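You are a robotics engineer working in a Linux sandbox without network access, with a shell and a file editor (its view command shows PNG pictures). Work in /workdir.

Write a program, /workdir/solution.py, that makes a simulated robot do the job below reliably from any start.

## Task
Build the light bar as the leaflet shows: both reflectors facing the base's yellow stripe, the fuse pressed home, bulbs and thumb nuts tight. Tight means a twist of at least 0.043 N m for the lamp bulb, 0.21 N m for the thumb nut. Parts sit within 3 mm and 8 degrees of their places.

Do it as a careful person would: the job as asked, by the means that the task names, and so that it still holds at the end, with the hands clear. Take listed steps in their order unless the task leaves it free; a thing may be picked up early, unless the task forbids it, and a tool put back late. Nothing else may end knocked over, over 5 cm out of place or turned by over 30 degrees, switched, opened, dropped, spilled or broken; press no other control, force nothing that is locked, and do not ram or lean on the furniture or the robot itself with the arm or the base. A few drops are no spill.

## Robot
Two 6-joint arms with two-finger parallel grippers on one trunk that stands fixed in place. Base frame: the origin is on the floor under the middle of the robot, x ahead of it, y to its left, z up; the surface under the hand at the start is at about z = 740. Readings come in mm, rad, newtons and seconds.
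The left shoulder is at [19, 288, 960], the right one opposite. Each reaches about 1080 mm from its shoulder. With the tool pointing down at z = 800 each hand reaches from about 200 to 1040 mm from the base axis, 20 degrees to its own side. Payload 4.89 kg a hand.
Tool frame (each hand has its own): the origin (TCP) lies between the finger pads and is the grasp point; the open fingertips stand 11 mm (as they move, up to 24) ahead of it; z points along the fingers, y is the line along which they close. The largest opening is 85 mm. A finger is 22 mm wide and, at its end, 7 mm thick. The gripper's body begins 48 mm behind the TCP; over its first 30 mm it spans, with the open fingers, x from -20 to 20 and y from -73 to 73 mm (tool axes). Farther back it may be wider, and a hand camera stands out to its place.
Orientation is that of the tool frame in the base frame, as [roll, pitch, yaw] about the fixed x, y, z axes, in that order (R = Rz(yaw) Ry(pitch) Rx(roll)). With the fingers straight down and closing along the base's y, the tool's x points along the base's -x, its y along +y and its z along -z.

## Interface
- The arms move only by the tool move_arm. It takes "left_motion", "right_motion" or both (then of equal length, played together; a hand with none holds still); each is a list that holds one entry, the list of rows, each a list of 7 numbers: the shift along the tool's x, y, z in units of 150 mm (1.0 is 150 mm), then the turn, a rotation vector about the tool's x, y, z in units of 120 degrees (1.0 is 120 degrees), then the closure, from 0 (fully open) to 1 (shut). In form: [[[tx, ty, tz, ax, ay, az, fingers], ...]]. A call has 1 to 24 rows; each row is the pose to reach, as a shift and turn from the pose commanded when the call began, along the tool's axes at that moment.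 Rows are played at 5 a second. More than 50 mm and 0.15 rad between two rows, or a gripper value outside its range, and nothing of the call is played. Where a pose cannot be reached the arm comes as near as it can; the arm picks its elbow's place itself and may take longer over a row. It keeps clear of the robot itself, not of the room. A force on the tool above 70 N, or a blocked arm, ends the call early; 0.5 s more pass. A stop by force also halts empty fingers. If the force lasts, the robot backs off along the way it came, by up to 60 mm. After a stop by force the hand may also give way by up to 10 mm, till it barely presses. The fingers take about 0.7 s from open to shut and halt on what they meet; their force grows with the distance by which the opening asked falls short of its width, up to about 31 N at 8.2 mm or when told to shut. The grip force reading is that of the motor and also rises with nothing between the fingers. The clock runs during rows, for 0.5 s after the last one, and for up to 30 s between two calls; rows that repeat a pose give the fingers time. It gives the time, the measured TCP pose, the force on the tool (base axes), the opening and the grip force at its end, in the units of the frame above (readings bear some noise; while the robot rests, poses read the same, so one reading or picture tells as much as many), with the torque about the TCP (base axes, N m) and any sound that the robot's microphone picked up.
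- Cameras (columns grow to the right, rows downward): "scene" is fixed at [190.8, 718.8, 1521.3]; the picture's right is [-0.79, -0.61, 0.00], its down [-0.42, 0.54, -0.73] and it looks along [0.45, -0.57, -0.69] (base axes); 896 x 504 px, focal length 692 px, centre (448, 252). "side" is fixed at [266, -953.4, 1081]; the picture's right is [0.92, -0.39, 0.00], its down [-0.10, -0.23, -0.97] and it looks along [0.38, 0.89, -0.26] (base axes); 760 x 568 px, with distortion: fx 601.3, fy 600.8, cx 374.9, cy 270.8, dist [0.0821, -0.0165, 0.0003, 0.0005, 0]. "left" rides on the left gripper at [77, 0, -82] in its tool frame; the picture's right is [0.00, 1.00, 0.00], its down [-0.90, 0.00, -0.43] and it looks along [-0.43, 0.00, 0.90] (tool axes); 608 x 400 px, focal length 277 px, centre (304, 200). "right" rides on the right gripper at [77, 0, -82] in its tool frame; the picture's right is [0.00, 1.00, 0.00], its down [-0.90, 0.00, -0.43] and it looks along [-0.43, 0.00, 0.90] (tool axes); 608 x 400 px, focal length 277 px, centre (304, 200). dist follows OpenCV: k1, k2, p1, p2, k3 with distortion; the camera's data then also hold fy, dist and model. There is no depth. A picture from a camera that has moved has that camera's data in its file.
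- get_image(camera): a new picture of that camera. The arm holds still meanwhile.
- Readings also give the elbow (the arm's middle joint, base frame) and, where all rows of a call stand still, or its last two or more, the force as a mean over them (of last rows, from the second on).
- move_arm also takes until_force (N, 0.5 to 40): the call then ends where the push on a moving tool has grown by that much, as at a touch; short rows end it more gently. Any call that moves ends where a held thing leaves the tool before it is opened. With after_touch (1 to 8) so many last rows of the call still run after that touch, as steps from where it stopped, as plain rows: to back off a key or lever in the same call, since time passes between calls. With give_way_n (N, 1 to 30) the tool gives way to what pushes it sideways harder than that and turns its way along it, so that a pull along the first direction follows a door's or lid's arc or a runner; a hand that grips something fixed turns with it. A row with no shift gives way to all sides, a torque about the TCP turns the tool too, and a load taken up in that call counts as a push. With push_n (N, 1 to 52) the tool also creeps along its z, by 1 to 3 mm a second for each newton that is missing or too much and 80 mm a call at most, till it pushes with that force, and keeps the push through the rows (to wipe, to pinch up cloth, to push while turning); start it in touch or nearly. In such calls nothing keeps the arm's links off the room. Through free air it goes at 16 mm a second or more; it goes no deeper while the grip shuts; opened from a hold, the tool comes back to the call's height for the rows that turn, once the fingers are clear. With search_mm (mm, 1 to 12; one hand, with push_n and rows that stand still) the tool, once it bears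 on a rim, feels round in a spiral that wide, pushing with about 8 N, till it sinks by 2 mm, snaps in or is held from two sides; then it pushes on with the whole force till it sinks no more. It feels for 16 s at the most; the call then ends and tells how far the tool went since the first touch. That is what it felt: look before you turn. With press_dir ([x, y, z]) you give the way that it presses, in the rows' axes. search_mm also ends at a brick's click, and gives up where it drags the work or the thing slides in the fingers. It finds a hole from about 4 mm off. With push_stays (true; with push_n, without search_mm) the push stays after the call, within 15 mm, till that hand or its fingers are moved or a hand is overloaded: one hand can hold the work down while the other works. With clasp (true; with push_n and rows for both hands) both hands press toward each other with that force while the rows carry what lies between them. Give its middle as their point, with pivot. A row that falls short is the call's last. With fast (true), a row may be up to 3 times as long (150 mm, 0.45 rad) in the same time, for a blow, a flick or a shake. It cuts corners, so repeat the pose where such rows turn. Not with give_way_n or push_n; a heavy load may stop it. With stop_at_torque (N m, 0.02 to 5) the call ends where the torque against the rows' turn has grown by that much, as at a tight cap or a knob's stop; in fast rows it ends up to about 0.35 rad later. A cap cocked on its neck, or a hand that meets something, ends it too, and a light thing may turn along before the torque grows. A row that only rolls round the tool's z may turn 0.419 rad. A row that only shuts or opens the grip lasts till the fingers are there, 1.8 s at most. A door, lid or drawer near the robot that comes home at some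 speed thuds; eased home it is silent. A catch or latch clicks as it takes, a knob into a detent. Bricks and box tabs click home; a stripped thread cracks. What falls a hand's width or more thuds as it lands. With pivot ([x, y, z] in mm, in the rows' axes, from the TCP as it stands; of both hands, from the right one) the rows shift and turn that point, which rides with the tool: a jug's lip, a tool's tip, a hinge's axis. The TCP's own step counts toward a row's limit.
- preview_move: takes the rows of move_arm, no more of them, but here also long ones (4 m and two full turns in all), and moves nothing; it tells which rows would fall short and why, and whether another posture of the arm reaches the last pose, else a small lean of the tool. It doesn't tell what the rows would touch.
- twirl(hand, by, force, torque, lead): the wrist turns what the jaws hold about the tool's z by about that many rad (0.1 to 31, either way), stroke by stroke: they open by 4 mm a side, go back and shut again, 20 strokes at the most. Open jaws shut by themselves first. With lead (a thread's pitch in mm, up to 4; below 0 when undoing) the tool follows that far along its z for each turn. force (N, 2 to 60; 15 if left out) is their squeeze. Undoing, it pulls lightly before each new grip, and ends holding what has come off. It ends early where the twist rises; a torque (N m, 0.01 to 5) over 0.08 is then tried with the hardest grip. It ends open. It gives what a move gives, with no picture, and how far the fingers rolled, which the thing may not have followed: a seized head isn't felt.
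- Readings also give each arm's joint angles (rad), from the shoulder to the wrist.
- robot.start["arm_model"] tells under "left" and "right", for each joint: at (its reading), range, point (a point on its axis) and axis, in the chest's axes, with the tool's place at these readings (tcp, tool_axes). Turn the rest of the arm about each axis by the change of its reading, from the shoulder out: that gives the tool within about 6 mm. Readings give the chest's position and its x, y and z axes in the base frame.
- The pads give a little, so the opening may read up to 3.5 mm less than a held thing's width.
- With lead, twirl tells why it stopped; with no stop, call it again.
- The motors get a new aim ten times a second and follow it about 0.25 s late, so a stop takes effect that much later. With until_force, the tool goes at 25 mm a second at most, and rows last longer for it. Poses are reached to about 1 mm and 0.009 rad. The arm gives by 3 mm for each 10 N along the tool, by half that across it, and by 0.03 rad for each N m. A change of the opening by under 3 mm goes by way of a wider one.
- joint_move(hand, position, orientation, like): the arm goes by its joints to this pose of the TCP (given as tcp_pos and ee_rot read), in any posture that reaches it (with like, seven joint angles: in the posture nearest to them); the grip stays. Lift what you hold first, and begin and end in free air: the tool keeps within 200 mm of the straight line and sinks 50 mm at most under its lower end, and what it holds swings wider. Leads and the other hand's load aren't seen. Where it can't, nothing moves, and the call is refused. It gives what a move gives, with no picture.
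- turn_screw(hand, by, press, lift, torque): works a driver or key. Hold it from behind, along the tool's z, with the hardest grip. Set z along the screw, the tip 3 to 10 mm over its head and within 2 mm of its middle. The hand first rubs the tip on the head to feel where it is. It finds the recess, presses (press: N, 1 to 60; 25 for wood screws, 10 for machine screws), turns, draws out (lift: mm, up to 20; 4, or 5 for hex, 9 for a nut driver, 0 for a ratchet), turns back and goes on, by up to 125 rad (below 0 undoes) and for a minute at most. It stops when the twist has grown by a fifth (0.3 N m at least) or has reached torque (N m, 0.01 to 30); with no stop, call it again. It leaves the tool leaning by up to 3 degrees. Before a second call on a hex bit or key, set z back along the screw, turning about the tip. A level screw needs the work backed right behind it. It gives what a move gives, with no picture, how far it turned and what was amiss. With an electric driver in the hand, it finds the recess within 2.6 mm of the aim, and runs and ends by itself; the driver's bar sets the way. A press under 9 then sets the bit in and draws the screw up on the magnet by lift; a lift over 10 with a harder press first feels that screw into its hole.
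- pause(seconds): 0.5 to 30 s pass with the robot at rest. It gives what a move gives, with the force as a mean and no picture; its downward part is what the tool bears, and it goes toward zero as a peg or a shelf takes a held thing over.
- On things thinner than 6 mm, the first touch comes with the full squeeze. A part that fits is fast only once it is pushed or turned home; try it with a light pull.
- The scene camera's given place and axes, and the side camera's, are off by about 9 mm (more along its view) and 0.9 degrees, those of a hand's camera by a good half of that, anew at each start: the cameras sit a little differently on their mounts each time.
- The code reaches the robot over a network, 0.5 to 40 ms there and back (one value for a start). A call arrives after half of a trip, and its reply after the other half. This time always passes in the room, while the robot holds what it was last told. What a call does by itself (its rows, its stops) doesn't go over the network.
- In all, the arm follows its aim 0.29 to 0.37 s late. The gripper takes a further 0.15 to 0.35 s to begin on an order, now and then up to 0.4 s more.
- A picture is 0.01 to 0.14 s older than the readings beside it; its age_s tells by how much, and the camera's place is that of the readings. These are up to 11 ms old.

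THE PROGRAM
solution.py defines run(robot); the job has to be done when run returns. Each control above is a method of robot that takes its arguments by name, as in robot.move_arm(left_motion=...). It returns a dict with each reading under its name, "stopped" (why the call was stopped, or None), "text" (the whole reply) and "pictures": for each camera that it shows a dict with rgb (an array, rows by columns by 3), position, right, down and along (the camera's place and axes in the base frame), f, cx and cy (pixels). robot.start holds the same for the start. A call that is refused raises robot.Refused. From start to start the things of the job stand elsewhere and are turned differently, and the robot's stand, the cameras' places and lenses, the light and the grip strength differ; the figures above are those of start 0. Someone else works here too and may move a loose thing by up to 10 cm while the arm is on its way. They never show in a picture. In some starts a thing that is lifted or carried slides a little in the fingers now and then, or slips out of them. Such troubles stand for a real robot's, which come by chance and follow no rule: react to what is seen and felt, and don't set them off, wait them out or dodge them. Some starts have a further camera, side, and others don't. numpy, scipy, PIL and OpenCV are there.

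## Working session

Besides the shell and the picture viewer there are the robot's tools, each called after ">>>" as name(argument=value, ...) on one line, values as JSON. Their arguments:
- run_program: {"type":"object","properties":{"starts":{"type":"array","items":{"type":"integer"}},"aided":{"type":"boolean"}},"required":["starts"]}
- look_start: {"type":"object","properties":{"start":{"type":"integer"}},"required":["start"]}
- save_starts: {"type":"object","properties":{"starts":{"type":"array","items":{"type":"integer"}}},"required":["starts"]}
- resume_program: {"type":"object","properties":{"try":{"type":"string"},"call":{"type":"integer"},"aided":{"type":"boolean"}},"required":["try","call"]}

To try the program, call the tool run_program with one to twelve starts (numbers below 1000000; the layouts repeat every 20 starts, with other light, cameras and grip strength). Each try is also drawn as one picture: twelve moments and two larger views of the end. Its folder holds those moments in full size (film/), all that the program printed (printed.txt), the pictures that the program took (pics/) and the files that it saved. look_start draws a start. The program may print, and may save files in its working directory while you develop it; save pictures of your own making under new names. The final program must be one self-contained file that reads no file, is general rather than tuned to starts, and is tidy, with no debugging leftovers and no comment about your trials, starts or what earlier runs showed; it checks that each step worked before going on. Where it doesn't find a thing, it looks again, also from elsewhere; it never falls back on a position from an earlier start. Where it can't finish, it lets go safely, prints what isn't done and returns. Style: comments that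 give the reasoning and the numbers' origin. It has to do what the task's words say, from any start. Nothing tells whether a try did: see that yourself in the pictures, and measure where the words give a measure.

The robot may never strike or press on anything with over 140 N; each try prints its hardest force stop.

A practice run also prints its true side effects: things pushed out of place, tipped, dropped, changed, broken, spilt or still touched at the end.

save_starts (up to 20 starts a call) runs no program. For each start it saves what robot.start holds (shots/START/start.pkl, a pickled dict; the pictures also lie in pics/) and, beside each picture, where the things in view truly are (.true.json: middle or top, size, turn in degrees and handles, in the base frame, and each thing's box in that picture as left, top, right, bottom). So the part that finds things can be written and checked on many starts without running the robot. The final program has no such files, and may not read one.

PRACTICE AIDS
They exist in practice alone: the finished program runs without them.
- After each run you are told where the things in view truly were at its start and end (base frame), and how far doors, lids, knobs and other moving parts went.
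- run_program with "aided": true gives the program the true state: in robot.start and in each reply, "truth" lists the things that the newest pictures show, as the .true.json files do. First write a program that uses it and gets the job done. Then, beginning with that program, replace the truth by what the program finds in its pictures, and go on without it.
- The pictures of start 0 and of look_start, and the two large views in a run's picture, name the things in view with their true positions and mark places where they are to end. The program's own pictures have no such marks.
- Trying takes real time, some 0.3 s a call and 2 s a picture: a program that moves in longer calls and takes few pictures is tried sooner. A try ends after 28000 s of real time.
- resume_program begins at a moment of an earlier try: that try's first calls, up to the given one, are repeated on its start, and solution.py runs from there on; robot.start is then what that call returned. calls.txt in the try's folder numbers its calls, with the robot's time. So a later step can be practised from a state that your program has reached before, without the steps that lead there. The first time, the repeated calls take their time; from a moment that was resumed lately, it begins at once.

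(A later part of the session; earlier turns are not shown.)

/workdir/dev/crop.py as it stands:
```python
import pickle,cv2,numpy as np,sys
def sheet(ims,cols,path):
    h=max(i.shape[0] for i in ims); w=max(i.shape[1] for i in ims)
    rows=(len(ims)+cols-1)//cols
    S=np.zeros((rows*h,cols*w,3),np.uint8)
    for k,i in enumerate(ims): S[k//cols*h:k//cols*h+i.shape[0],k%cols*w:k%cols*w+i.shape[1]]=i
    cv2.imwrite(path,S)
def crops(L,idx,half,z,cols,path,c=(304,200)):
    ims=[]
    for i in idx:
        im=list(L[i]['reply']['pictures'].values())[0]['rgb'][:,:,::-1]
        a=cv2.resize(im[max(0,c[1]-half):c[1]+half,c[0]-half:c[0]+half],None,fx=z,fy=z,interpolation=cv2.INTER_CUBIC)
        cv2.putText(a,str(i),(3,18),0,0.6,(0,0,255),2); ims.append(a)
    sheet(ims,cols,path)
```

```bash
cd /workdir && cat src/d_parts.py src/e_view.py
```

```text
# ---------------------------------------------------------------------------
# The parts, measured in close pictures. Each stands upright on its origin.
# The base's x runs along the bar, and its yellow stripe is on the -y side.
# ---------------------------------------------------------------------------

FLOOR, RIM = 12.0, 19.7
POST_X, POST_TOP = 105.0, 50.0
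STUD_Y, STUD_TOP = 40.0, 125.0
SOCKET = shift(-50, -42)
CRADLE_X, CRADLE_Y = 71.6, 42.5
ALONG_Y = turn(x=-np.pi / 2)  # lays a solid's axis along y
ALONG_X = turn(z=np.pi / 2) @ turn(x=np.pi / 2)  # lays it along x, with its outline in y and z
BOTH = (-1, 1)


def tube(outer, inner, z0, z1, colour, **options):
    return [prism(outer, z0, z1, colour, **options), prism(inner, z0, z1, colour, hole=True, **options)]


def hood(width, top, radius, foot=0.0):
    """An outline with two rounded shoulders."""
    return np.r_[[[width / 2, foot]], rect(width, 2 * top, radius)[:10], [[-width / 2, foot]]]


def base_solids():
    solids = tube(rect(355.4, 143.4), rect(346.5, 134.5), 0, RIM, "black")
    solids[1] = prism(rect(346.5, 134.5), FLOOR, RIM, "black", hole=True)
    solids += [prism(rect(346, 134), 1, FLOOR, "black", weight=0)]
    solids += tube(rect(31.2, 12.8), rect(23, 4.7), FLOOR, 24.5, "white", at=SOCKET)
    solids += [prism(rect(18.6, 18.6), FLOOR, 26, "black", at=turn(z=np.pi / 4))]
    for side in BOTH:
        solids += tube(circle(10.3), circle(8), FLOOR, POST_TOP, "black", at=shift(side * POST_X))
        solids += tube(rect(30.3, 36), rect(26, 31.8), FLOOR, 24, "black", at=shift(side * CRADLE_X, CRADLE_Y))
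        solids += [lathe([(2.9, FLOOR), (2.9, STUD_TOP - 2), (2, STUD_TOP)], "steel", 12, at=shift(y=side * STUD_Y)),
                   prism(rect(42, 8), FLOOR, 19, "black", at=shift(y=side * 62), weight=0)]
    return solids


def bush_solids():
    return [prism(circle(16.3, 32), 0, 10, "gold"), lathe([(11.5, 0), (12, 10)], "gold", 32, hole=True)]


def gear_solids():
    # The teeth, 28 mm out, make a ragged edge.
    return [prism(circle(27.4, 32), 0, 10, "white", weight=0.3), prism(circle(11.1), 0, 10, "white", hole=True),
            *(lathe([(1.9, 10), (1.9, 17), (1.1, 18)], "steel", 8, at=shift(side * 20.6), weight=2) for side in BOTH)]


def motor_solids():
    axis = shift(z=9.5) @ ALONG_Y
    return [prism(rect(24, 19, 4.5), 3.5, 27.5, "steel", at=axis), prism(rect(24, 19, 4.5), 27.5, 33.5, "black", at=axis),
            prism(circle(1, 8), -14.7, 3.5, "steel", at=axis, weight=0.3),
            prism(circle(3.8, 12), -33.5, -14.7, "gold", at=axis)]


def bulb_solids():
    return [prism(circle(6.5, 16), 0, 16, "gold"),
            lathe([(6.5, 16), (9.55, 20), (9.55, 40.5), (8.3, 45), (5.2, 48)], "white", 20)]


def reflector_solids():
    a = deg(np.linspace(-48, 48, 11))
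    spokes = np.c_[-np.sin(a), np.cos(a)]
    shell = np.r_[35.1 * spokes, 32.5 * spokes[::-1]] - [0, 15.8]
    return [*tube(rect(54, 34) + [0, 2], circle(11.4), 0, 5, "black"),
            *(prism(circle(3, 10), 0, 5, "black", at=shift(side * 20.6), hole=True) for side in BOTH),
            prism(shell, 5, 60, "steel")]


def fuse_solids():
    return [prism(rect(29.1, 9.2), 10.2, 29.2, "green"),
            *(prism(rect(7.9, 2), 0, 10.2, "steel", at=shift(side * 7.1)) for side in BOTH)]


def mirror_solids():
    # Its inside shows only as a dark square.
    return [*tube(rect(26, 26), rect(20.7, 20.7), 0, 70, "steel"), prism(rect(20.6, 20.6), 1, 69, "black", weight=0)]


def dome_solids(colour):
    """The closed end is at +x."""
    arch = np.r_[hood(132, 94.5, 11.5), hood(127, 92, 9)[::-1]]
    return [prism(arch, -75.5, 75.5, colour, at=ALONG_X),
            prism(hood(132, 94.5, 11.5), 73, 76.1, colour, at=ALONG_X, weight=0),
            prism(hood(10, 108, 2, 94.5), -27, 41, colour, at=ALONG_X)]


def cover_solids():
    return [prism(rect(56, 140), 85.5, 88, "steel"),
            *(prism(circle(4.5, 16), 85.5, 88, "steel", at=shift(y=side * STUD_Y), hole=True) for side in BOTH),
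            *(prism(rect(56, 2.5), 0, 85.5, "steel", at=shift(y=side * 68.75)) for side in BOTH),
            prism(hood(10, 100, 2, 88), -19, 19, "steel", at=ALONG_X)]


def nut_solids():
    # The ten lobes stand 0.6 mm out of this circle and in.
    return [*tube(circle(13.3), circle(3.4, 12), 5.7, 16, "black"), prism(circle(8, 12), 0, 5.7, "black", weight=0)]


def holder_solids():
    """The wooden stand, with a slot that takes the fuse and two cups that take bulbs."""
    return [prism(rect(140, 42), 0, 4, "wood"), *tube(rect(36, 15.5), rect(26, 6.5), 4, 14, "wood", at=shift(50)),
            *(solid for x in (0, -50) for solid in tube(circle(16), circle(7.9, 16), 4, 16, "wood", at=shift(x)))]


def leaflet_solids():
    """Its lower edge lies along y, and it leans back over its foot."""
    return [prism(rect(2, 393) + [1, 0], 0, 297, "white", at=turn(y=deg(29))),
            prism(rect(200, 393) + [102, 0], 0, 2, "white", weight=0)]


class Kind:
    """A sort of part. It looks the same after 1 / fold of a turn about z; fold 0 means round."""

    def __init__(self, name, solids, count=1, fold=1, falls=()):
        self.name, self.count, self.fold = name, count, fold
        size = max(np.ptp(solid.rings) for solid in solids)
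        self.shape = Shape(solids, 1.5 if size < 80 else 3.0)
        # The ways in which it can lie on a level surface, with its middle over the origin.
        self.rests = [self.laid(way) for way in (EYE, *falls)]

    def laid(self, T):
        x, y, _ = apply(T, self.shape.middle)
        return shift(-x, -y, -self.bottom(T)) @ T

    def bottom(self, T):
        return apply(T, self.shape.corners)[:, 2].min()

    def top(self, T):
        return apply(T, self.shape.corners)[:, 2].max()


def tipped(*angles, axis="x"):
    return tuple(turn(**{axis: deg(angle)}) for angle in angles)


BASE = Kind("base", base_solids())
LEAFLET = Kind("leaflet", leaflet_solids())
HOLDER = Kind("holder", holder_solids())
BUSH = Kind("bush", bush_solids(), 2, 0)
GEAR = Kind("gear", gear_solids(), 2, 2)
MOTOR = Kind("motor", motor_solids(), 2)
BULB = Kind("bulb", bulb_solids(), 2, 0)
REFLECTOR = Kind("reflector", reflector_solids(), 2)
FUSE = Kind("fuse", fuse_solids(), 1, 2, tipped(90, 115, 65, 180) + tipped(90, axis="y"))
MIRROR = Kind("mirror", mirror_solids(), 1, 4)
RED = Kind("red dome", dome_solids("red"))
AMBER = Kind("amber dome", dome_solids("amber"))
COVER = Kind("cover", cover_solids(), 1, 2)
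NUT = Kind("thumb nut", nut_solids(), 2, 0)
PARTS = RED, AMBER, COVER, GEAR, MOTOR, REFLECTOR, MIRROR, BUSH, BULB, NUT, FUSE


# ---------------------------------------------------------------------------
# Pictures, and fitting shapes to them
# ---------------------------------------------------------------------------

# Colours are taken relative to the green bench, which cancels exposure and colour cast.
# Each is one or more ranges of log(red / green), log(green / blue) and log(green).
GLARE = (0.13, 0.25), (-0.2, 0.1), (0.15, 1.0)
COLOURS = {
    "bench": [((-0.05, 0.05), (-0.05, 0.06), (-0.25, 0.35))],
    "black": [((-0.05, 0.27), (-0.17, 0.12), (-4.0, -0.7)), ((0.14, 0.27), (-0.17, -0.05), (-1.0, -0.35))],
    "white": [((0.12, 0.25), (-0.17, 0.1), (-0.15, 1.0))],
    "steel": [((0.12, 0.25), (-0.2, -0.05), (-0.4, 1.0)), ((-0.1, 0.06), (-0.05, 0.06), (-1.3, -0.3))],
    "gold": [((0.12, 0.35), (0.12, 1.2), (-1.0, 1.0)), GLARE],
    "green": [((-1.5, -0.14), (0.14, 1.5), (-2.0, 0.5))],
    "red": [((0.7, 2.0), (-0.15, 0.25), (-2.5, 0.0))],
    "amber": [((0.54, 0.95), (0.35, 2.0), (-1.5, 0.3))],
    "wood": [((0.33, 0.52), (0.15, 0.5), (-1.2, 0.4))],
}
BLEND = 0.06, 0.08, 0.2  # how far beyond its range a colour fades out

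Edges = namedtuple("Edges", "points across offset clear span")


def disc(radius):
    span = np.arange(-int(radius), int(radius) + 1)
    return (np.hypot(span, span[:, None]) <= radius).astype(np.uint8)


def likeness(hues, colour):
    """How well hues (last axis as in COLOURS) go with a colour, from 0 to 1."""
    best = 0
    for ranges in COLOURS[colour]:
        beyond = [(abs(hues[..., k] - (low + high) / 2) - (high - low) / 2) / BLEND[k]
                  for k, (low, high) in enumerate(ranges)]
        best = np.maximum(best, np.minimum(1 - np.maximum.reduce(beyond), 1))
    return best


class Mounting:
    """What is known of a hand camera."""

    def __init__(self):
        self.offset = EYE  # how it really sits, as a pose in its nominal frame
        self.slack = 20  # pixels by which the fingers may be off their computed place
        self.bench = np.float32([140, 168, 143])  # the bench's colour when it was last in view


class View:
    """One picture from a hand camera."""

    def __init__(self, picture, mounting, width=OPEN):
        axes = np.array([picture["right"], picture["down"], picture["along"]], float).T
        self.nominal = pose(Rotation.from_matrix(axes).as_matrix(), picture["position"])
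        self.tool = self.nominal @ inv(MOUNT)
        self.mounting, self.width = mounting, width
        self.f = float(picture["f"])
        self.centre = np.array([picture["cx"], picture["cy"]]) - 0.5  # as array indices
        self.rgb = np.ascontiguousarray(picture["rgb"], np.uint8)
        self.tone = cv2.GaussianBlur(self.rgb.astype(np.float32), (0, 0), 0.5)
        some = self.tone[::4, ::4].reshape(-1, 3)
        r, g, b = some.T
        greenish = (g > 1.07 * r) & (g < 1.4 * r) & (g > 1.05 * b) & (g > 90)
        if greenish.mean() > 0.03:
            mounting.bench = np.median(some[greenish], 0)
        self.bench = mounting.bench
        self.mask_hand()

    def mask_hand(self):
        """Make the map that is 0 where the hand's own fingers are in the picture."""
        self.free = np.ones(self.rgb.shape[:2], np.uint8)
        for solid in finger_solids(self.width):
            corners = self.project(apply(self.tool, solid.rings.reshape(-1, 3)))
            cv2.fillConvexPoly(self.free, cv2.convexHull(np.round(corners).astype(np.int32)), 0)
        self.free = cv2.erode(self.free, disc(self.mounting.slack))

    @property
    def camera(self):
        return self.nominal @ self.mounting.offset

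    def project(self, points):
        local = apply(inv(self.camera), points)
        return self.centre + self.f * local[..., :2] / np.maximum(local[..., 2:], 1.0)

    def shows(self, pixels, margin=3):
        """Which pixels lie in the picture and clear of the hand."""
        size = np.array(self.free.shape[::-1])
        inside = np.all((pixels >= margin) & (pixels < size - 1 - margin), -1)
        index = np.clip(np.round(pixels), 0, size - 1).astype(int)
        return inside & (self.free[index[..., 1], index[..., 0]] > 0)

    def sample(self, pixels):
        grid = np.asarray(pixels, np.float32).reshape(len(pixels), -1, 2)
        values = cv2.remap(self.tone, grid, None, cv2.INTER_CUBIC, borderMode=cv2.BORDER_REPLICATE)
        return values.reshape(*np.shape(pixels)[:-1], 3)

    def hues(self, rgb):
        logs = np.log(np.maximum(rgb, 0) / self.bench + 0.04)
        return np.stack([logs[..., 0] - logs[..., 1], logs[..., 1] - logs[..., 2], logs[..., 1]], -1)

    def unhidden(self, points, bodies):
        """The numbers of those points that show in the picture; bodies are pairs of shape and pose."""
        index = np.flatnonzero(self.shows(self.project(points)))
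        eye = self.camera[:3, 3]
        for shape, T in bodies:
            if len(index):
                back = inv(T)
                index = index[~shape.hides(apply(back, eye), apply(back, points[index]))]
        return index

    def visible(self, shape, T, others=()):
        """The edge points that show of a shape at pose T."""
        index = shape.facing(apply(inv(T), self.camera[:3, 3]))
        return index[self.unhidden(apply(T, shape.points[index]), [(shape, T), *others])]

    def seek(self, shape, T, index, reach):
        """Look across the projected edges, up to reach pixels, for a clear change of colour.

        Gives for each point its place, the edge's normal in the picture, the offset found along it,
        how clear the edge is (0 to 1), and how many pixels of edge the point stands for.
        """
        points = apply(T, shape.points[index])
        pixels = self.project(points)
        along = self.project(points + 0.1 * shape.tangents[index] @ T[:3, :3].T) - pixels
        span = np.minimum(norm(along, axis=1) * 10 * shape.length[index], 4.0) * shape.weight[index]
        along = unit(along)
        normals = [n[index] @ T[:3, :3].T for n in shape.normals]
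        inner = np.all([np.sum(n * (self.camera[:3, 3] - points), 1) > 0 for n in normals], 0)
        across = along[:, ::-1] * [-1, 1]
        across[np.sum(across * (self.project(points + 0.1 * sum(normals)) - pixels), 1) < 0] *= -1  # outward

        steps = np.arange(-reach - 1.5, reach + 1.51, 0.5)
        strip = self.sample(pixels[:, None, None] + steps[:, None, None] * across[:, None, None]
                            + np.array([-1.0, 0, 1])[:, None] * along[:, None, None])
        profile, steps = strip.mean(2), steps[3:-3]
        change = norm(profile[:, 3:-1] - profile[:, 1:-3], axis=2)
        lengthwise = norm(strip[:, 3:-3, 2] - strip[:, 3:-3, 0], axis=2) / 2
        before, peak, after = change[:, :-2], change[:, 1:-1], change[:, 2:]
        # Grain gives changes of about 4 grey levels; an edge that runs askew is another thing's.
        clear = peak ** 2 / (peak ** 2 + 10.0 ** 2 + (2.5 * lengthwise) ** 2)
        clear *= (peak >= before) & (peak > after)

        # An outline has the part's colour on its inner side only, any other edge on both sides.
        hues, own = self.hues(profile), np.zeros(profile.shape[:2])
        colours = shape.colours[shape.solid[index]]
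        for colour in set(colours):
            own[colours == colour] = likeness(hues[colours == colour], colour)
        apt = 0.2 + 0.8 * own[:, :-6] * np.where(inner[:, None], own[:, 6:], 1 - 0.6 * own[:, 6:])

        merit = clear * apt * peak ** 0.4 * np.exp(-0.5 * (steps / (0.8 * reach)) ** 2)
        best = np.arange(len(index)), merit.argmax(1)
        bend = np.minimum(before[best] - 2 * peak[best] + after[best], -1e-6)
        offset = steps[best[1]] + np.clip(0.25 * (before[best] - after[best]) / bend, -0.25, 0.25)
        return Edges(points, across, offset, clear[best], span * np.where(inner, 0.5, 1.0))

    def slopes(self, edges):
        """By how many pixels each edge point moves along its normal for each mm in the room."""
        camera = self.camera
        local = apply(inv(camera), edges.points)
        depth = local[:, 2:]
        rate = np.c_[edges.across, -np.sum(edges.across * local[:, :2], 1, keepdims=True) / depth]
        return (rate * self.f / depth) @ camera[:3, :3].T


def trust(edges, reach):
    """Least-squares weights (1 / px^2) for edges found within a reach; outliers count for little."""
    return edges.clear * edges.span / 4 / (1 + (edges.offset / (0.6 * reach)) ** 2) ** 2 / (0.3 * reach) ** 2
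```

```bash
cd /workdir && cat src/f_fit.py src/g_arm.py
```

```text
def equations(shape, T, sights, reach):
    """Least-squares terms for a shift and turn of a shape about its middle (base axes),
    followed by those for a shift and turn of the camera on its mount."""
    H, g = np.zeros((12, 12)), np.zeros(12)
    for view, index in sights:
        edges, camera = view.seek(shape, T, index, reach), view.camera
        slopes, weights = view.slopes(edges), trust(edges, reach)
        J = np.c_[slopes, np.cross(edges.points - apply(T, shape.middle), slopes), -slopes @ camera[:3, :3],
                  -np.cross(edges.points - camera[:3, 3], slopes) @ camera[:3, :3]]
        H += J.T @ (J * weights[:, None])
        g += J.T @ (weights * edges.offset)
    return H, g


def sights_of(shape, T, views, others=()):
    """The views that show a shape, each with the edge points that it shows."""
    return [(view, index) for view in views if len(index := view.visible(shape, T, others))]


# How far a fit may take a thing from its guessed pose: mm along, and rad about, x, y and z.
LEVEL = 10, 10, 0.05, 0.001, 0.001, 0.3
LOOSE = 10, 10, 5, 0.2, 0.2, 0.3


def fit(shape, T, views, spread=LEVEL, reaches=(4, 3, 2, 1.5, 1.5), others=(), axes=None):
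    """Move a shape onto its edges in the pictures. The spread holds at and along the pose axes."""
    axes = shift(*apply(T, shape.middle)) if axes is None else axes
    stiffness, moved = np.diag(1 / np.square(spread)), np.zeros(6)
    for number, reach in enumerate(reaches):
        if number % 3 == 0:
            sights = sights_of(shape, T, views, others)
        H, g = equations(shape, T, sights, reach)
        rot, lever = axes[:3, :3], apply(T, shape.middle) - axes[:3, 3]
        B = np.block([[rot, np.cross(rot.T, lever).T], [np.zeros((3, 3)), rot]])
        step = np.linalg.solve(B.T @ H[:6, :6] @ B + stiffness, B.T @ g[:6] - stiffness @ moved)
        moved += step
        T = axes @ shift(*step[:3]) @ turn(*step[3:]) @ inv(axes) @ T
    return T


def edge_match(shape, T, views, others=()):
    """The share of a shape's edges that the pictures show where they should be."""
    found, sought = 0.0, 20.0  # so that a few pixels' worth prove nothing
    for view, index in sights_of(shape, T, views, others):
        pixel = norm(view.camera[:3, 3] - apply(T, shape.middle)) / view.f
        tolerance = max(1.0, 0.7 / pixel)
        edges = view.seek(shape, T, index, round(3 * tolerance) / 2)
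        found += np.sum(edges.span * edges.clear / (1 + (edges.offset / tolerance) ** 4))
        sought += edges.span.sum()
    return found / sought


def colour_match(shape, T, views, others=()):
    """The share of a shape's skin that has its proper colour in the pictures."""
    points, normals, owner = (column[:400] for column in shape.skin)
    found, sought = 0.0, 1.0
    for view in views:
        facing = np.sum(normals * unit(apply(inv(T), view.camera[:3, 3]) - points), 1)
        index = np.flatnonzero(facing > 0.2)
        index = index[view.unhidden(apply(T, points[index]), [(shape, T), *others])]
        for colour in set(shape.colours[owner[index]]):
            some = index[shape.colours[owner[index]] == colour]
            found += facing[some] @ likeness(view.hues(view.sample(view.project(apply(T, points[some])))), colour)
            sought += facing[some].sum()
    return found / sought


def match(shape, T, views, others=()):
    return edge_match(shape, T, views, others) * np.sqrt(colour_match(shape, T, views, others))


def best_views(shape, T, views, others=(), count=5):
    """Those views that show the most of a shape, and from nearest."""
    points = apply(T, shape.skin[0][:12])
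    merits = [len(view.unhidden(points, others)) / norm(view.camera[:3, 3] - points[0]) for view in views]
    return [views[k] for k in np.argsort(merits)[::-1][:count] if merits[k] > 0]


BASE_OUTLINE = Shape([BASE.shape.solids[0], prism(rect(31.2, 12.8), 20, 24.5, "white", at=SOCKET)], 4.0)


def calibrate(views, base):
    """Find how a camera sits on its hand, from its views of the base from all round. Gives the base's pose."""
    mounting = views[0].mounting
    stiffness = np.diag(1 / np.square([10, 10, 1e-3, 1e-6, 1e-6, 0.1, 5, 5, 5, 0.01, 0.01, 0.01]))
    # The base's many inner edges could be mistaken for each other, so the bare outline comes first.
    for shape, reaches in ((BASE_OUTLINE, (20, 14, 10, 7, 5, 3, 2)), (BASE.shape, (2, 1.5, 1.5, 1, 1))):
        for reach in reaches:
            H, g = equations(shape, base, sights_of(shape, base, views), reach)
            step = np.linalg.solve(H + stiffness, g)
            base = shift(*step[:3]) @ about(apply(base, shape.middle), turn(*step[3:6])) @ base
            mounting.offset = mounting.offset @ shift(*step[6:9]) @ turn(*step[9:])
    mounting.slack = 3
    for view in views:
        view.mask_hand()
    return base


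# ---------------------------------------------------------------------------
# Finding things
# ---------------------------------------------------------------------------

BENCH = 740.0


@cache
def stencil(kind, rest):
    """What a lying thing looks like from above: for each colour and height, points with weights.
    They count for it on its upper faces, and against it just outside its outline."""
    shape, T = kind.shape, kind.rests[rest]
    eye = apply(inv(T), [0, 0, 3000])
    points, normals, owner = (column[:6000] for column in shape.skin)
    up = np.flatnonzero(normals @ T[2, :3] > 0.3)
    up = up[~shape.hides(eye, points[up])]
    rim = shape.facing(eye)
    outward = unit((sum(shape.normals)[rim] @ T[:3, :3].T) * [1, 1, 0])
    halo = apply(T, shape.points[rim]) + max(4, shape.radius / 15) * outward
    outside = ~shape.hides(eye, apply(inv(T), halo * [1, 1, 0] - [0, 0, 2])) & ~shape.hides(eye, shape.points[rim])
    places = np.r_[apply(T, points[up]), halo[outside]]
    weights = np.r_[np.full(len(up), 1 / len(up)), np.full(outside.sum(), -1 / outside.sum())]
    colours = shape.colours[np.r_[owner[up], shape.solid[rim][outside]]]
    colours[colours == "steel"] = "white"  # from above it mirrors the ceiling
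    step = 5 if shape.radius < 100 else 15
    levels = np.round(places[:, 2] / step) * step
    groups = {key: (colours == key[0]) & (levels == key[1]) for key in set(zip(colours, levels)) if key[1] < 115}
    return {key: (places[some, :2], weights[some]) for key, some in groups.items() if abs(weights[some]).sum() > 0.004}


class Chart:
    """A patch of the bench, with the colours from several pictures laid over level planes above it.
    At a surface's true height the pictures agree; at other heights they blur."""

    def __init__(self, views, low, high, cell=2.0):
        self.views, self.low, self.cell = views, np.array(low, float), cell
        self.size = tuple(np.ceil((high - self.low) / cell).astype(int))
        self.tints, self.seen, self.layers = {}, {}, {}

    def laid(self, pictures, height):
        total = np.zeros(self.size[::-1], np.float32)
        plane = np.array([[self.cell, 0, self.low[0]], [0, self.cell, self.low[1]], [0, 0, BENCH + height], [0, 0, 1]])
        for view, picture in zip(self.views, pictures):
            lens = np.array([[view.f, 0, view.centre[0]], [0, view.f, view.centre[1]], [0, 0, 1]])
            total += cv2.warpPerspective(picture, lens @ inv(view.camera)[:3] @ plane, self.size,
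                                         flags=cv2.INTER_LINEAR | cv2.WARP_INVERSE_MAP)
        return total / 255

    def layer(self, colour, height):
        if colour not in self.tints:
            self.tints[colour] = [np.uint8(255 * likeness(view.hues(view.tone), colour)) * view.free
                                  for view in self.views]
        if height not in self.seen:
            self.seen[height] = self.laid([255 * view.free for view in self.views], height)
        if (colour, height) not in self.layers:
            self.layers[colour, height] = self.laid(self.tints[colour], height) / (self.seen[height] + 0.4)
        return self.layers[colour, height]

    def outline(self):
        """The corners of the bench top, as far as it lies in the patch."""
        green = cv2.morphologyEx(np.uint8(self.layer("bench", 0) > 0.4), cv2.MORPH_OPEN, disc(3))
        contour = max(cv2.findContours(green, cv2.RETR_EXTERNAL, cv2.CHAIN_APPROX_SIMPLE)[0], key=cv2.contourArea)
        return np.float32(self.low + self.cell * cv2.convexHull(contour)[:, 0])

    def guesses(self, kind, rests, count, allowed, ground=0):
        """The likeliest rough poses of a kind of thing, among those that a test allows."""
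        half = int(1.1 * kind.shape.radius / self.cell) + 4
        peaks = []
        for rest in rests:
            fold = kind.fold if rest == 0 else 1
            yaws = np.arange(0, 360 / fold, 15 if kind.shape.radius < 60 else 6) if fold else [0]
            for yaw in deg(yaws):
                score = 0
                for (colour, level), (points, weights) in stencil(kind, rest).items():
                    cells = np.round(points @ turn(z=yaw)[:2, :2].T / self.cell).astype(int) + half
                    kernel = np.zeros((2 * half + 1,) * 2, np.float32)
                    np.add.at(kernel, (cells[:, 1], cells[:, 0]), weights)
                    score += cv2.filter2D(self.layer(colour, level + ground), -1, kernel, borderType=cv2.BORDER_CONSTANT)
                rows, columns = np.nonzero((score > 0.1) & (score == cv2.dilate(score, np.ones((9, 9)))))
                peaks += [(score[row, column], self.low + self.cell * np.array([column, row]), yaw, rest)
                          for row, column in zip(rows, columns)]
        poses = []
        for _, place, yaw, rest in sorted(peaks, key=lambda peak: -peak[0]):
            T = shift(*place, BENCH + ground) @ turn(z=yaw) @ kind.rests[rest]
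            if not any(alike(kind, T, U, 12, deg(35)) for U in poses) and allowed(kind, T):
                poses.append(T)
                if len(poses) == count:
                    break
        return poses


def twins(kind, T, steps=12):
    """The poses that cannot be told from T; for a round thing, so many of them."""
    count = kind.fold or steps
    return [T @ turn(z=2 * np.pi * k / count) for k in range(count)]


def alike(kind, A, B, distance, angle):
    if norm(apply(A, kind.shape.middle) - apply(B, kind.shape.middle)) > distance:
        return False
    return (min(gap(A, U)[1] for U in twins(kind, B)) if kind.fold else tilt_of(inv(A) @ B)) <= angle


# ---------------------------------------------------------------------------
# The arms
# ---------------------------------------------------------------------------

class Trouble(Exception):
    """A step did not go as it should."""


class Arm:
    """One arm: what it can reach, where it is, and the calls that move it."""

    STEP, SWING = 45.0, 0.135  # a row may go 50 mm and 0.15 rad
    SCATTER = 0.45  # mm on each axis, by which a move misses the pose that was asked for

    def __init__(self, robot, side):
        self.robot, self.side = robot, side
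        self.sign = 1 if side == "left" else -1
        model = robot.start["arm_model"][side]
        points, axes = np.array(model["point"]), np.array(model["axis"])
        self.root = points[0] @ np.array(robot.start["chest axes"]) + robot.start["chest position"]
        self.offset = (points[6] - points[0]) @ axes[1]
        self.upper, self.fore = (norm(np.cross(points[b] - points[a], axes[1])) for a, b in ((1, 3), (3, 4)))
        self.knuckle = abs((points[6] - points[4]) @ axes[5])
        self.length = abs((model["tcp"] - points[5]) @ axes[6])
        self.roll_limit = model["range"][6][1] - 0.12
        self.mounting = Mounting()
        self.bias = EYE  # the camera's data tell the tool's pose better than the readings do
        self.closure = 0.0
        self.read(robot.start)
        self.aim, self.doubt = self.pose, self.SCATTER ** 2

    # The arm is built like a UR5: upper arm and forearm swing in one upright plane.

    def wrist(self, at, along):
        """The wrist's middle, the normal of the arm's plane, and the last link's direction."""
        middle = at - self.length * along
        x, y, _ = middle - self.root
        bearing = np.arctan2(y, x) - np.arcsin(np.clip(self.offset / np.hypot(x, y), -1, 1))
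        normal = np.array([-np.sin(bearing), np.cos(bearing), 0])
        return middle, normal, unit(cross(along, normal))

    def roll(self, T):
        """The last joint's angle at a pose, apart from its sign."""
        ahead = self.wrist(T[:3, 3], T[:3, 2])[2]
        return np.arctan2(-ahead @ T[:3, 1], -ahead @ T[:3, 0])

    def reaches(self, T):
        """Whether the arm gets there with its elbow still bent and its wrist off its stops."""
        middle, normal, ahead = self.wrist(T[:3, 3], T[:3, 2])
        span = middle - self.knuckle * ahead - self.offset * normal - self.root
        return (230 < norm(span) < self.upper + self.fore - 10 and abs(normal @ T[:3, 2]) < 0.9
                and abs(np.arctan2(-ahead @ T[:3, 1], -ahead @ T[:3, 0])) < self.roll_limit)

    def links(self, T):
        """Points round the wrist and the lower forearm, which are about 110 mm thick."""
        middle, normal, ahead = self.wrist(T[:3, 3], T[:3, 2])
        knuckle = middle - self.knuckle * ahead
        end = knuckle - self.offset * normal
        spine = np.array([middle, knuckle, (knuckle + end) / 2, end, end + 100 * unit(self.root - end)])
        return (spine[:, None] + 60 * np.r_[np.eye(3), -np.eye(3)]).reshape(-1, 3)

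    def line(self, A, B):
        """Poses from A to B, a row apart. The wrist rolls the way that does not pass its stops."""
        rolls = self.roll(A), self.roll(B)

        def between(t):
            at, along = (1 - t) * A[:3, 3] + t * B[:3, 3], unit((1 - t) * A[:3, 2] + t * B[:3, 2])
            ahead = self.wrist(at, along)[2]
            level = pose(np.array([-ahead, cross(ahead, along), along]).T, at)
            return level @ turn(z=-(1 - t) * rolls[0] - t * rolls[1])

        marks = [between(t) for t in np.linspace(0, 1, 5)]
        rows = 4 * np.max([gap(a, b) for a, b in zip(marks, marks[1:])] / np.array([self.STEP, self.SWING]))
        return [between(t) for t in np.linspace(0, 1, int(rows) + 2)[1:]]

    # Calls

    def read(self, reply):
        self.reply = reply
        self.reading = pose(Rotation.from_euler("xyz", reply[self.side + "_ee_rot"]).as_matrix(),
                            reply[self.side + "_tcp_pos"])
        self.width = reply[self.side + "_grip_width"]
        self.force = np.array(reply[self.side + "_wrist_force"])

    @property
    def pose(self):
        return self.biased(self.reading, self.bias)

    @staticmethod
    def biased(T, bias):
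        return pose(bias[:3, :3] @ T[:3, :3], bias[:3, 3] + T[:3, 3])

    def call(self, name, **arguments):
        """A call after which only the readings tell what pose the robot aims at."""
        self.read(getattr(self.robot, name)(**arguments))
        self.aim, self.doubt = self.pose, self.SCATTER ** 2
        return self.reply

    def pause(self, seconds=0.5):
        self.read(self.robot.pause(seconds=seconds))

    def play(self, poses, **options):
        """Move through poses, one to a row. Gives why the arm stopped early, or None."""
        for first in range(0, len(poses), 22):  # so that no row turns by over half a turn
            batch = poses[first:first + 22]
            steps = [inv(self.aim) @ T for T in batch]
            rows = [[*map(float, S[:3, 3] / 150), *map(float, rotvec(S) / deg(120)), self.closure] for S in steps]
            # Rows count from the pose last aimed at. It is not read out, so it is tracked
            # from the readings, which scatter round it.
            doubt = self.doubt + 0.01 + (0.002 * norm(steps[-1][:3, 3])) ** 2
            stopped = self.call("move_arm", **{self.side + "_motion": [rows]}, **options)["stopped"]
            if stopped:
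                return stopped
            if gap(self.pose, batch[-1])[0] < 3 and "push_n" not in options:
                self.aim[:3, 3] += (batch[-1] - self.aim)[:3, 3] * self.SCATTER ** 2 / (doubt + self.SCATTER ** 2)
                self.doubt = 1 / (1 / doubt + 1 / self.SCATTER ** 2)
        return None

    def move(self, *stations):
        """Go along straight lines through free air."""
        poses = []
        for A, B in zip((self.aim,) + stations, stations):
            poses += self.line(A, B) + [B]  # the arm lags, and would cut the corner without a rest
        stopped = self.play(poses)
        distance, angle = gap(self.pose, stations[-1])
        if stopped or distance > 6 or angle > 0.05:
            raise Trouble(f"the {self.side} arm did not get to its pose ({stopped or 'out of reach'})")

    def settle(self, T, within=0.4):
        """Correct the pose until the readings are that near to it in x and y."""
        for _ in range(12):
            miss = (self.pose - T)[:3, 3]
            if norm(miss[:2]) < within and abs(miss[2]) < 0.9 and gap(self.pose, T)[1] < 0.009:
                break
            self.move(T if gap(self.pose, T)[1] > 0.006 else pose(self.aim[:3, :3], T[:3, 3]))
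            within *= 1.06

    def fingers(self, width):
        self.closure = float(np.clip(1 - width / OPEN, 0, 1))
        aim, doubt = self.aim, self.doubt
        self.play([aim, aim])
        self.aim, self.doubt = aim, doubt

    def look(self):
        self.pause()  # a picture is up to 0.14 s older than its camera's data
        view = View(self.robot.get_image(camera=self.side)["pictures"][self.side], self.mounting, self.width)
        before = self.pose
        self.bias = pose(view.tool[:3, :3] @ self.reading[:3, :3].T, (view.tool - self.reading)[:3, 3])
        self.aim = self.pose @ inv(before) @ self.aim
        return view
```

```bash
cd /workdir && cat dev/common.py dev/d1.py dev/e4.py dev/build.py
```

```text
import glob,pickle,sys,os
SRC=os.path.join(os.path.dirname(os.path.abspath(__file__)),'..','src')
for f in sorted(glob.glob(SRC+'/[a-z]_*.py')): exec(compile(open(f).read(),f,'exec'))
np.set_printoptions(suppress=True,precision=2,linewidth=170)
from crop import sheet
import json
def pic(f):
    d=json.load(open(f[:-4]+'.json'));d['rgb']=cv2.imread(f)[:,:,::-1];return d
def handpics(run):
    fs=[f for f in glob.glob(f'/workdir/runs/{run}/pics/*.png') if not os.path.basename(f).startswith('000_') and ('left' in f or 'right' in f)]
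    return sorted(fs,key=lambda f:int(os.path.basename(f).split('_')[0]))
RUNS={0:'006_start0',1:'006_start1',**{s:f'007_start{s}' for s in(4,6,8,11,15,17,18)}}
def truth(s):
    d={}
    return max((json.load(open(f))['things'] for f in glob.glob(f'/workdir/shots/{s%20}/pics/*.true.json')),key=len)
def survey(s):
    L=pickle.load(open(f'/workdir/runs/{RUNS[s]}/log.pkl','rb'));M={h:Mounting() for h in('left','right')};V=[]
    for f,(h,tag,r) in zip(handpics(RUNS[s]),L):
        v=View(pic(f),M[h],85.);v.cam=h;v.tag=tag;v.last=r;V.append(v)
    return V,M
def detected(s):
    V,M=survey(s);o,found=pickle.load(open(f'/workdir/tmp/det{s}.pkl','rb'))
    for h in M: M[h].offset=o[h];M[h].slack=3
    for v in V: v.mask_hand()
    return V,M,found
from pm import *
import time
KI={0:BASE,1:BUSH,2:GEAR,3:MOTOR,4:REFLECTOR,5:RED,6:BUSH,7:GEAR,8:MOTOR,9:REFLECTOR,10:AMBER,11:MIRROR,12:COVER,13:BULB,14:NUT,15:BULB}
out={}
for s in map(int,sys.argv[1:]):
    V,M=survey(s);tr=truth(s);TT=[(KI[i],on(*t['centre'][:2],t['yaw'])@shift(y=-2*(i in(4,9)))) for i,t in enumerate(tr)]
    t0=time.time()
    vs=[v for v in V if v.tag=='first'] or [V[5],V[25]]
    ch=Chart(vs,(350,-600),(1250,600),4)
    G=[fit(BASE_OUTLINE,T,vs[:1],reaches=(10,6,4,3)) for T in ch.guesses(BASE,[0],3,lambda k,T:True)]
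    sock=Shape([BASE_OUTLINE.solids[1]])
    if 0: print(s,'base',[(np.round(gap(T,TT[0][1]),2).tolist(),round(edge_match(BASE_OUTLINE,T,vs[:1]),2),round(colour_match(sock,T,vs[:1]),2)) for T in G],time.time()-t0)
    B=max(G[:2],key=lambda T:colour_match(sock,T,vs[:1]))
    for h in M:
        vs=[v for v in V if v.cam==h]
        if vs: B=calibrate(vs,B)
    print('  cal',np.round(gap(B,TT[0][1]),3),time.time()-t0)
    ch=Chart(V,B[:2,3]-[400,800],B[:2,3]+[500,800],4);ol=ch.outline()
    print('  bench',ol.min(0)-B[:2,3],ol.max(0)-B[:2,3])
    L=ch.guesses(LEAFLET,[0],1,lambda k,T:cv2.pointPolygonTest(ol,T[:2,3].tolist(),True)>100)[0];L=fit(LEAFLET.shape,L,V,reaches=(25,18,12,8,5,3,2));print('  leaf',L[:3,3]-B[:3,3],np.degrees(yaw_of(L)).round(1),edge_match(LEAFLET.shape,L,V),time.time()-t0)
    others=[(BASE.shape,B),(LEAFLET.shape,L)];found=[('base',B),('leaflet',L)]
    def allowed(k,T):
        p=apply(T,k.shape.middle)
        return cv2.pointPolygonTest(ol,p[:2].tolist(),True)>5 and all(cv2.pointPolygonTest(cv2.convexHull(np.float32(apply(U,S.corners)[:,:2])),p[:2].tolist(),True)<0 for S,U in (others[:2] if k is FUSE else others))
    ch=Chart(V,ol.min(0),ol.max(0))
    for k in PARTS[:3]+(HOLDER,)+PARTS[3:]:
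        t0=time.time();R=[]
        G=ch.guesses(k,range(len(k.rests)),3*k.count+3,allowed);t1=time.time()
        for T in G:
            vs=best_views(k.shape,T,V,others[:5]);T=fit(k.shape,T,vs,LOOSE if k is FUSE else LEVEL,others=others,reaches=(4,3,2,1.5,1.5) if k.shape.radius<60 else (7,5,3,2,1.5,1.5))
            ok=any(kk is k and alike(k,T,U,2.5,deg(4) if k is not GEAR else 9) for kk,U in TT)
            R.append((edge_match(k.shape,T,vs,others),colour_match(k.shape,T,vs,others),ok,T))
        print('  ',k.name,' '.join(f"{'*' if ok else ''}{e:.2f}/{c:.2f}" for e,c,ok,T in R),f'{t1-t0:.1f}s {time.time()-t1:.1f}s')
        n=0
        for e,c,ok,T in sorted(R,key=lambda r:-r[0]*r[1]**.5):
            if n<k.count and allowed(k,T): others.append((k.shape,T));found.append((k.name,T));n+=1
    pickle.dump(({h:m.offset for h,m in M.items()},found),open(f'../tmp/det{s}.pkl','wb'))
import pickle
def gaze(arm,point,yaw,dist,lean=0,sway=0):
    T=tool_pose((0,0,0),yaw,lean,sway);T=shift(*(point-apply(T@MOUNT,[0,0,dist])))@T
    t=unit((arm.root-point)[:2])
    for a in deg(np.arange(0,40,4)):
        U=about(point,turn(-a*t[1],a*t[0]))@T
        U=at_height(U,max(U[2,3],905))
        if arm.reaches(U): return U
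def run(robot):
    A=[Arm(robot,h) for h in('left','right')];log=[]
    b=[t for t in robot.start['truth'] if t['name']=='light bar base'][0]['centre']
    def shot(a,T,tag):
        if T is None or not a.reaches(T): print('skip',tag);return
        a.move(T);v=a.look();log.append((a.side,tag,{k:x for k,x in a.reply.items() if k!='pictures'}))
    try:
        A[1].move(tool_pose((420,-560,1050)))
        for a in A:
            s=a.sign
            shot(a,tool_pose((690,s*40,1040),0,deg(-8)),'first')
            for x,y,yaw,lean in((-130,90,0,-10),(-130,330,0,-10),(-10,430,0,-10),(-10,220,0,-10),(110,220,0,-5),(130,400,0,-10),(90,400,-90,-10),(-90,330,-90,-10)):
                for back in range(0,200,10):
                    T=tool_pose((b[0]+x-back,b[1]+s*y,1020),s*deg(yaw),deg(lean+(back/8 if not yaw else 0)))
                    if a.reaches(T): break
                shot(a,T,'survey')
            a.move(tool_pose((b[0]-100,b[1]+s*150,1000)))
            p=np.array([b[0],b[1]+s*75,755])
            for yaw,lean,sway,d in((-130,-10,0,260),(-75,0,0,260),(0,15,0,280),(0,-15,0,250),(90,0,0,260),(165,-10,0,260)):
                shot(a,gaze(a,p,-s*deg(yaw),d,deg(lean),deg(sway)),'cal')
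            a.move(tool_pose((420,s*560,1050)))
    finally: pickle.dump(log,open('log.pkl','wb'))
import glob,sys
s=''.join(open(f).read() for f in sorted(glob.glob('/workdir/src/[a-z]_*.py')))
for f in sys.argv[1:]: s+='\n\n'+open('/workdir/dev/'+f).read()
open('/workdir/solution.py','w').write(s.rstrip()+'\n');compile(s,'solution.py','exec');print(s.count('\n'),'lines')
```

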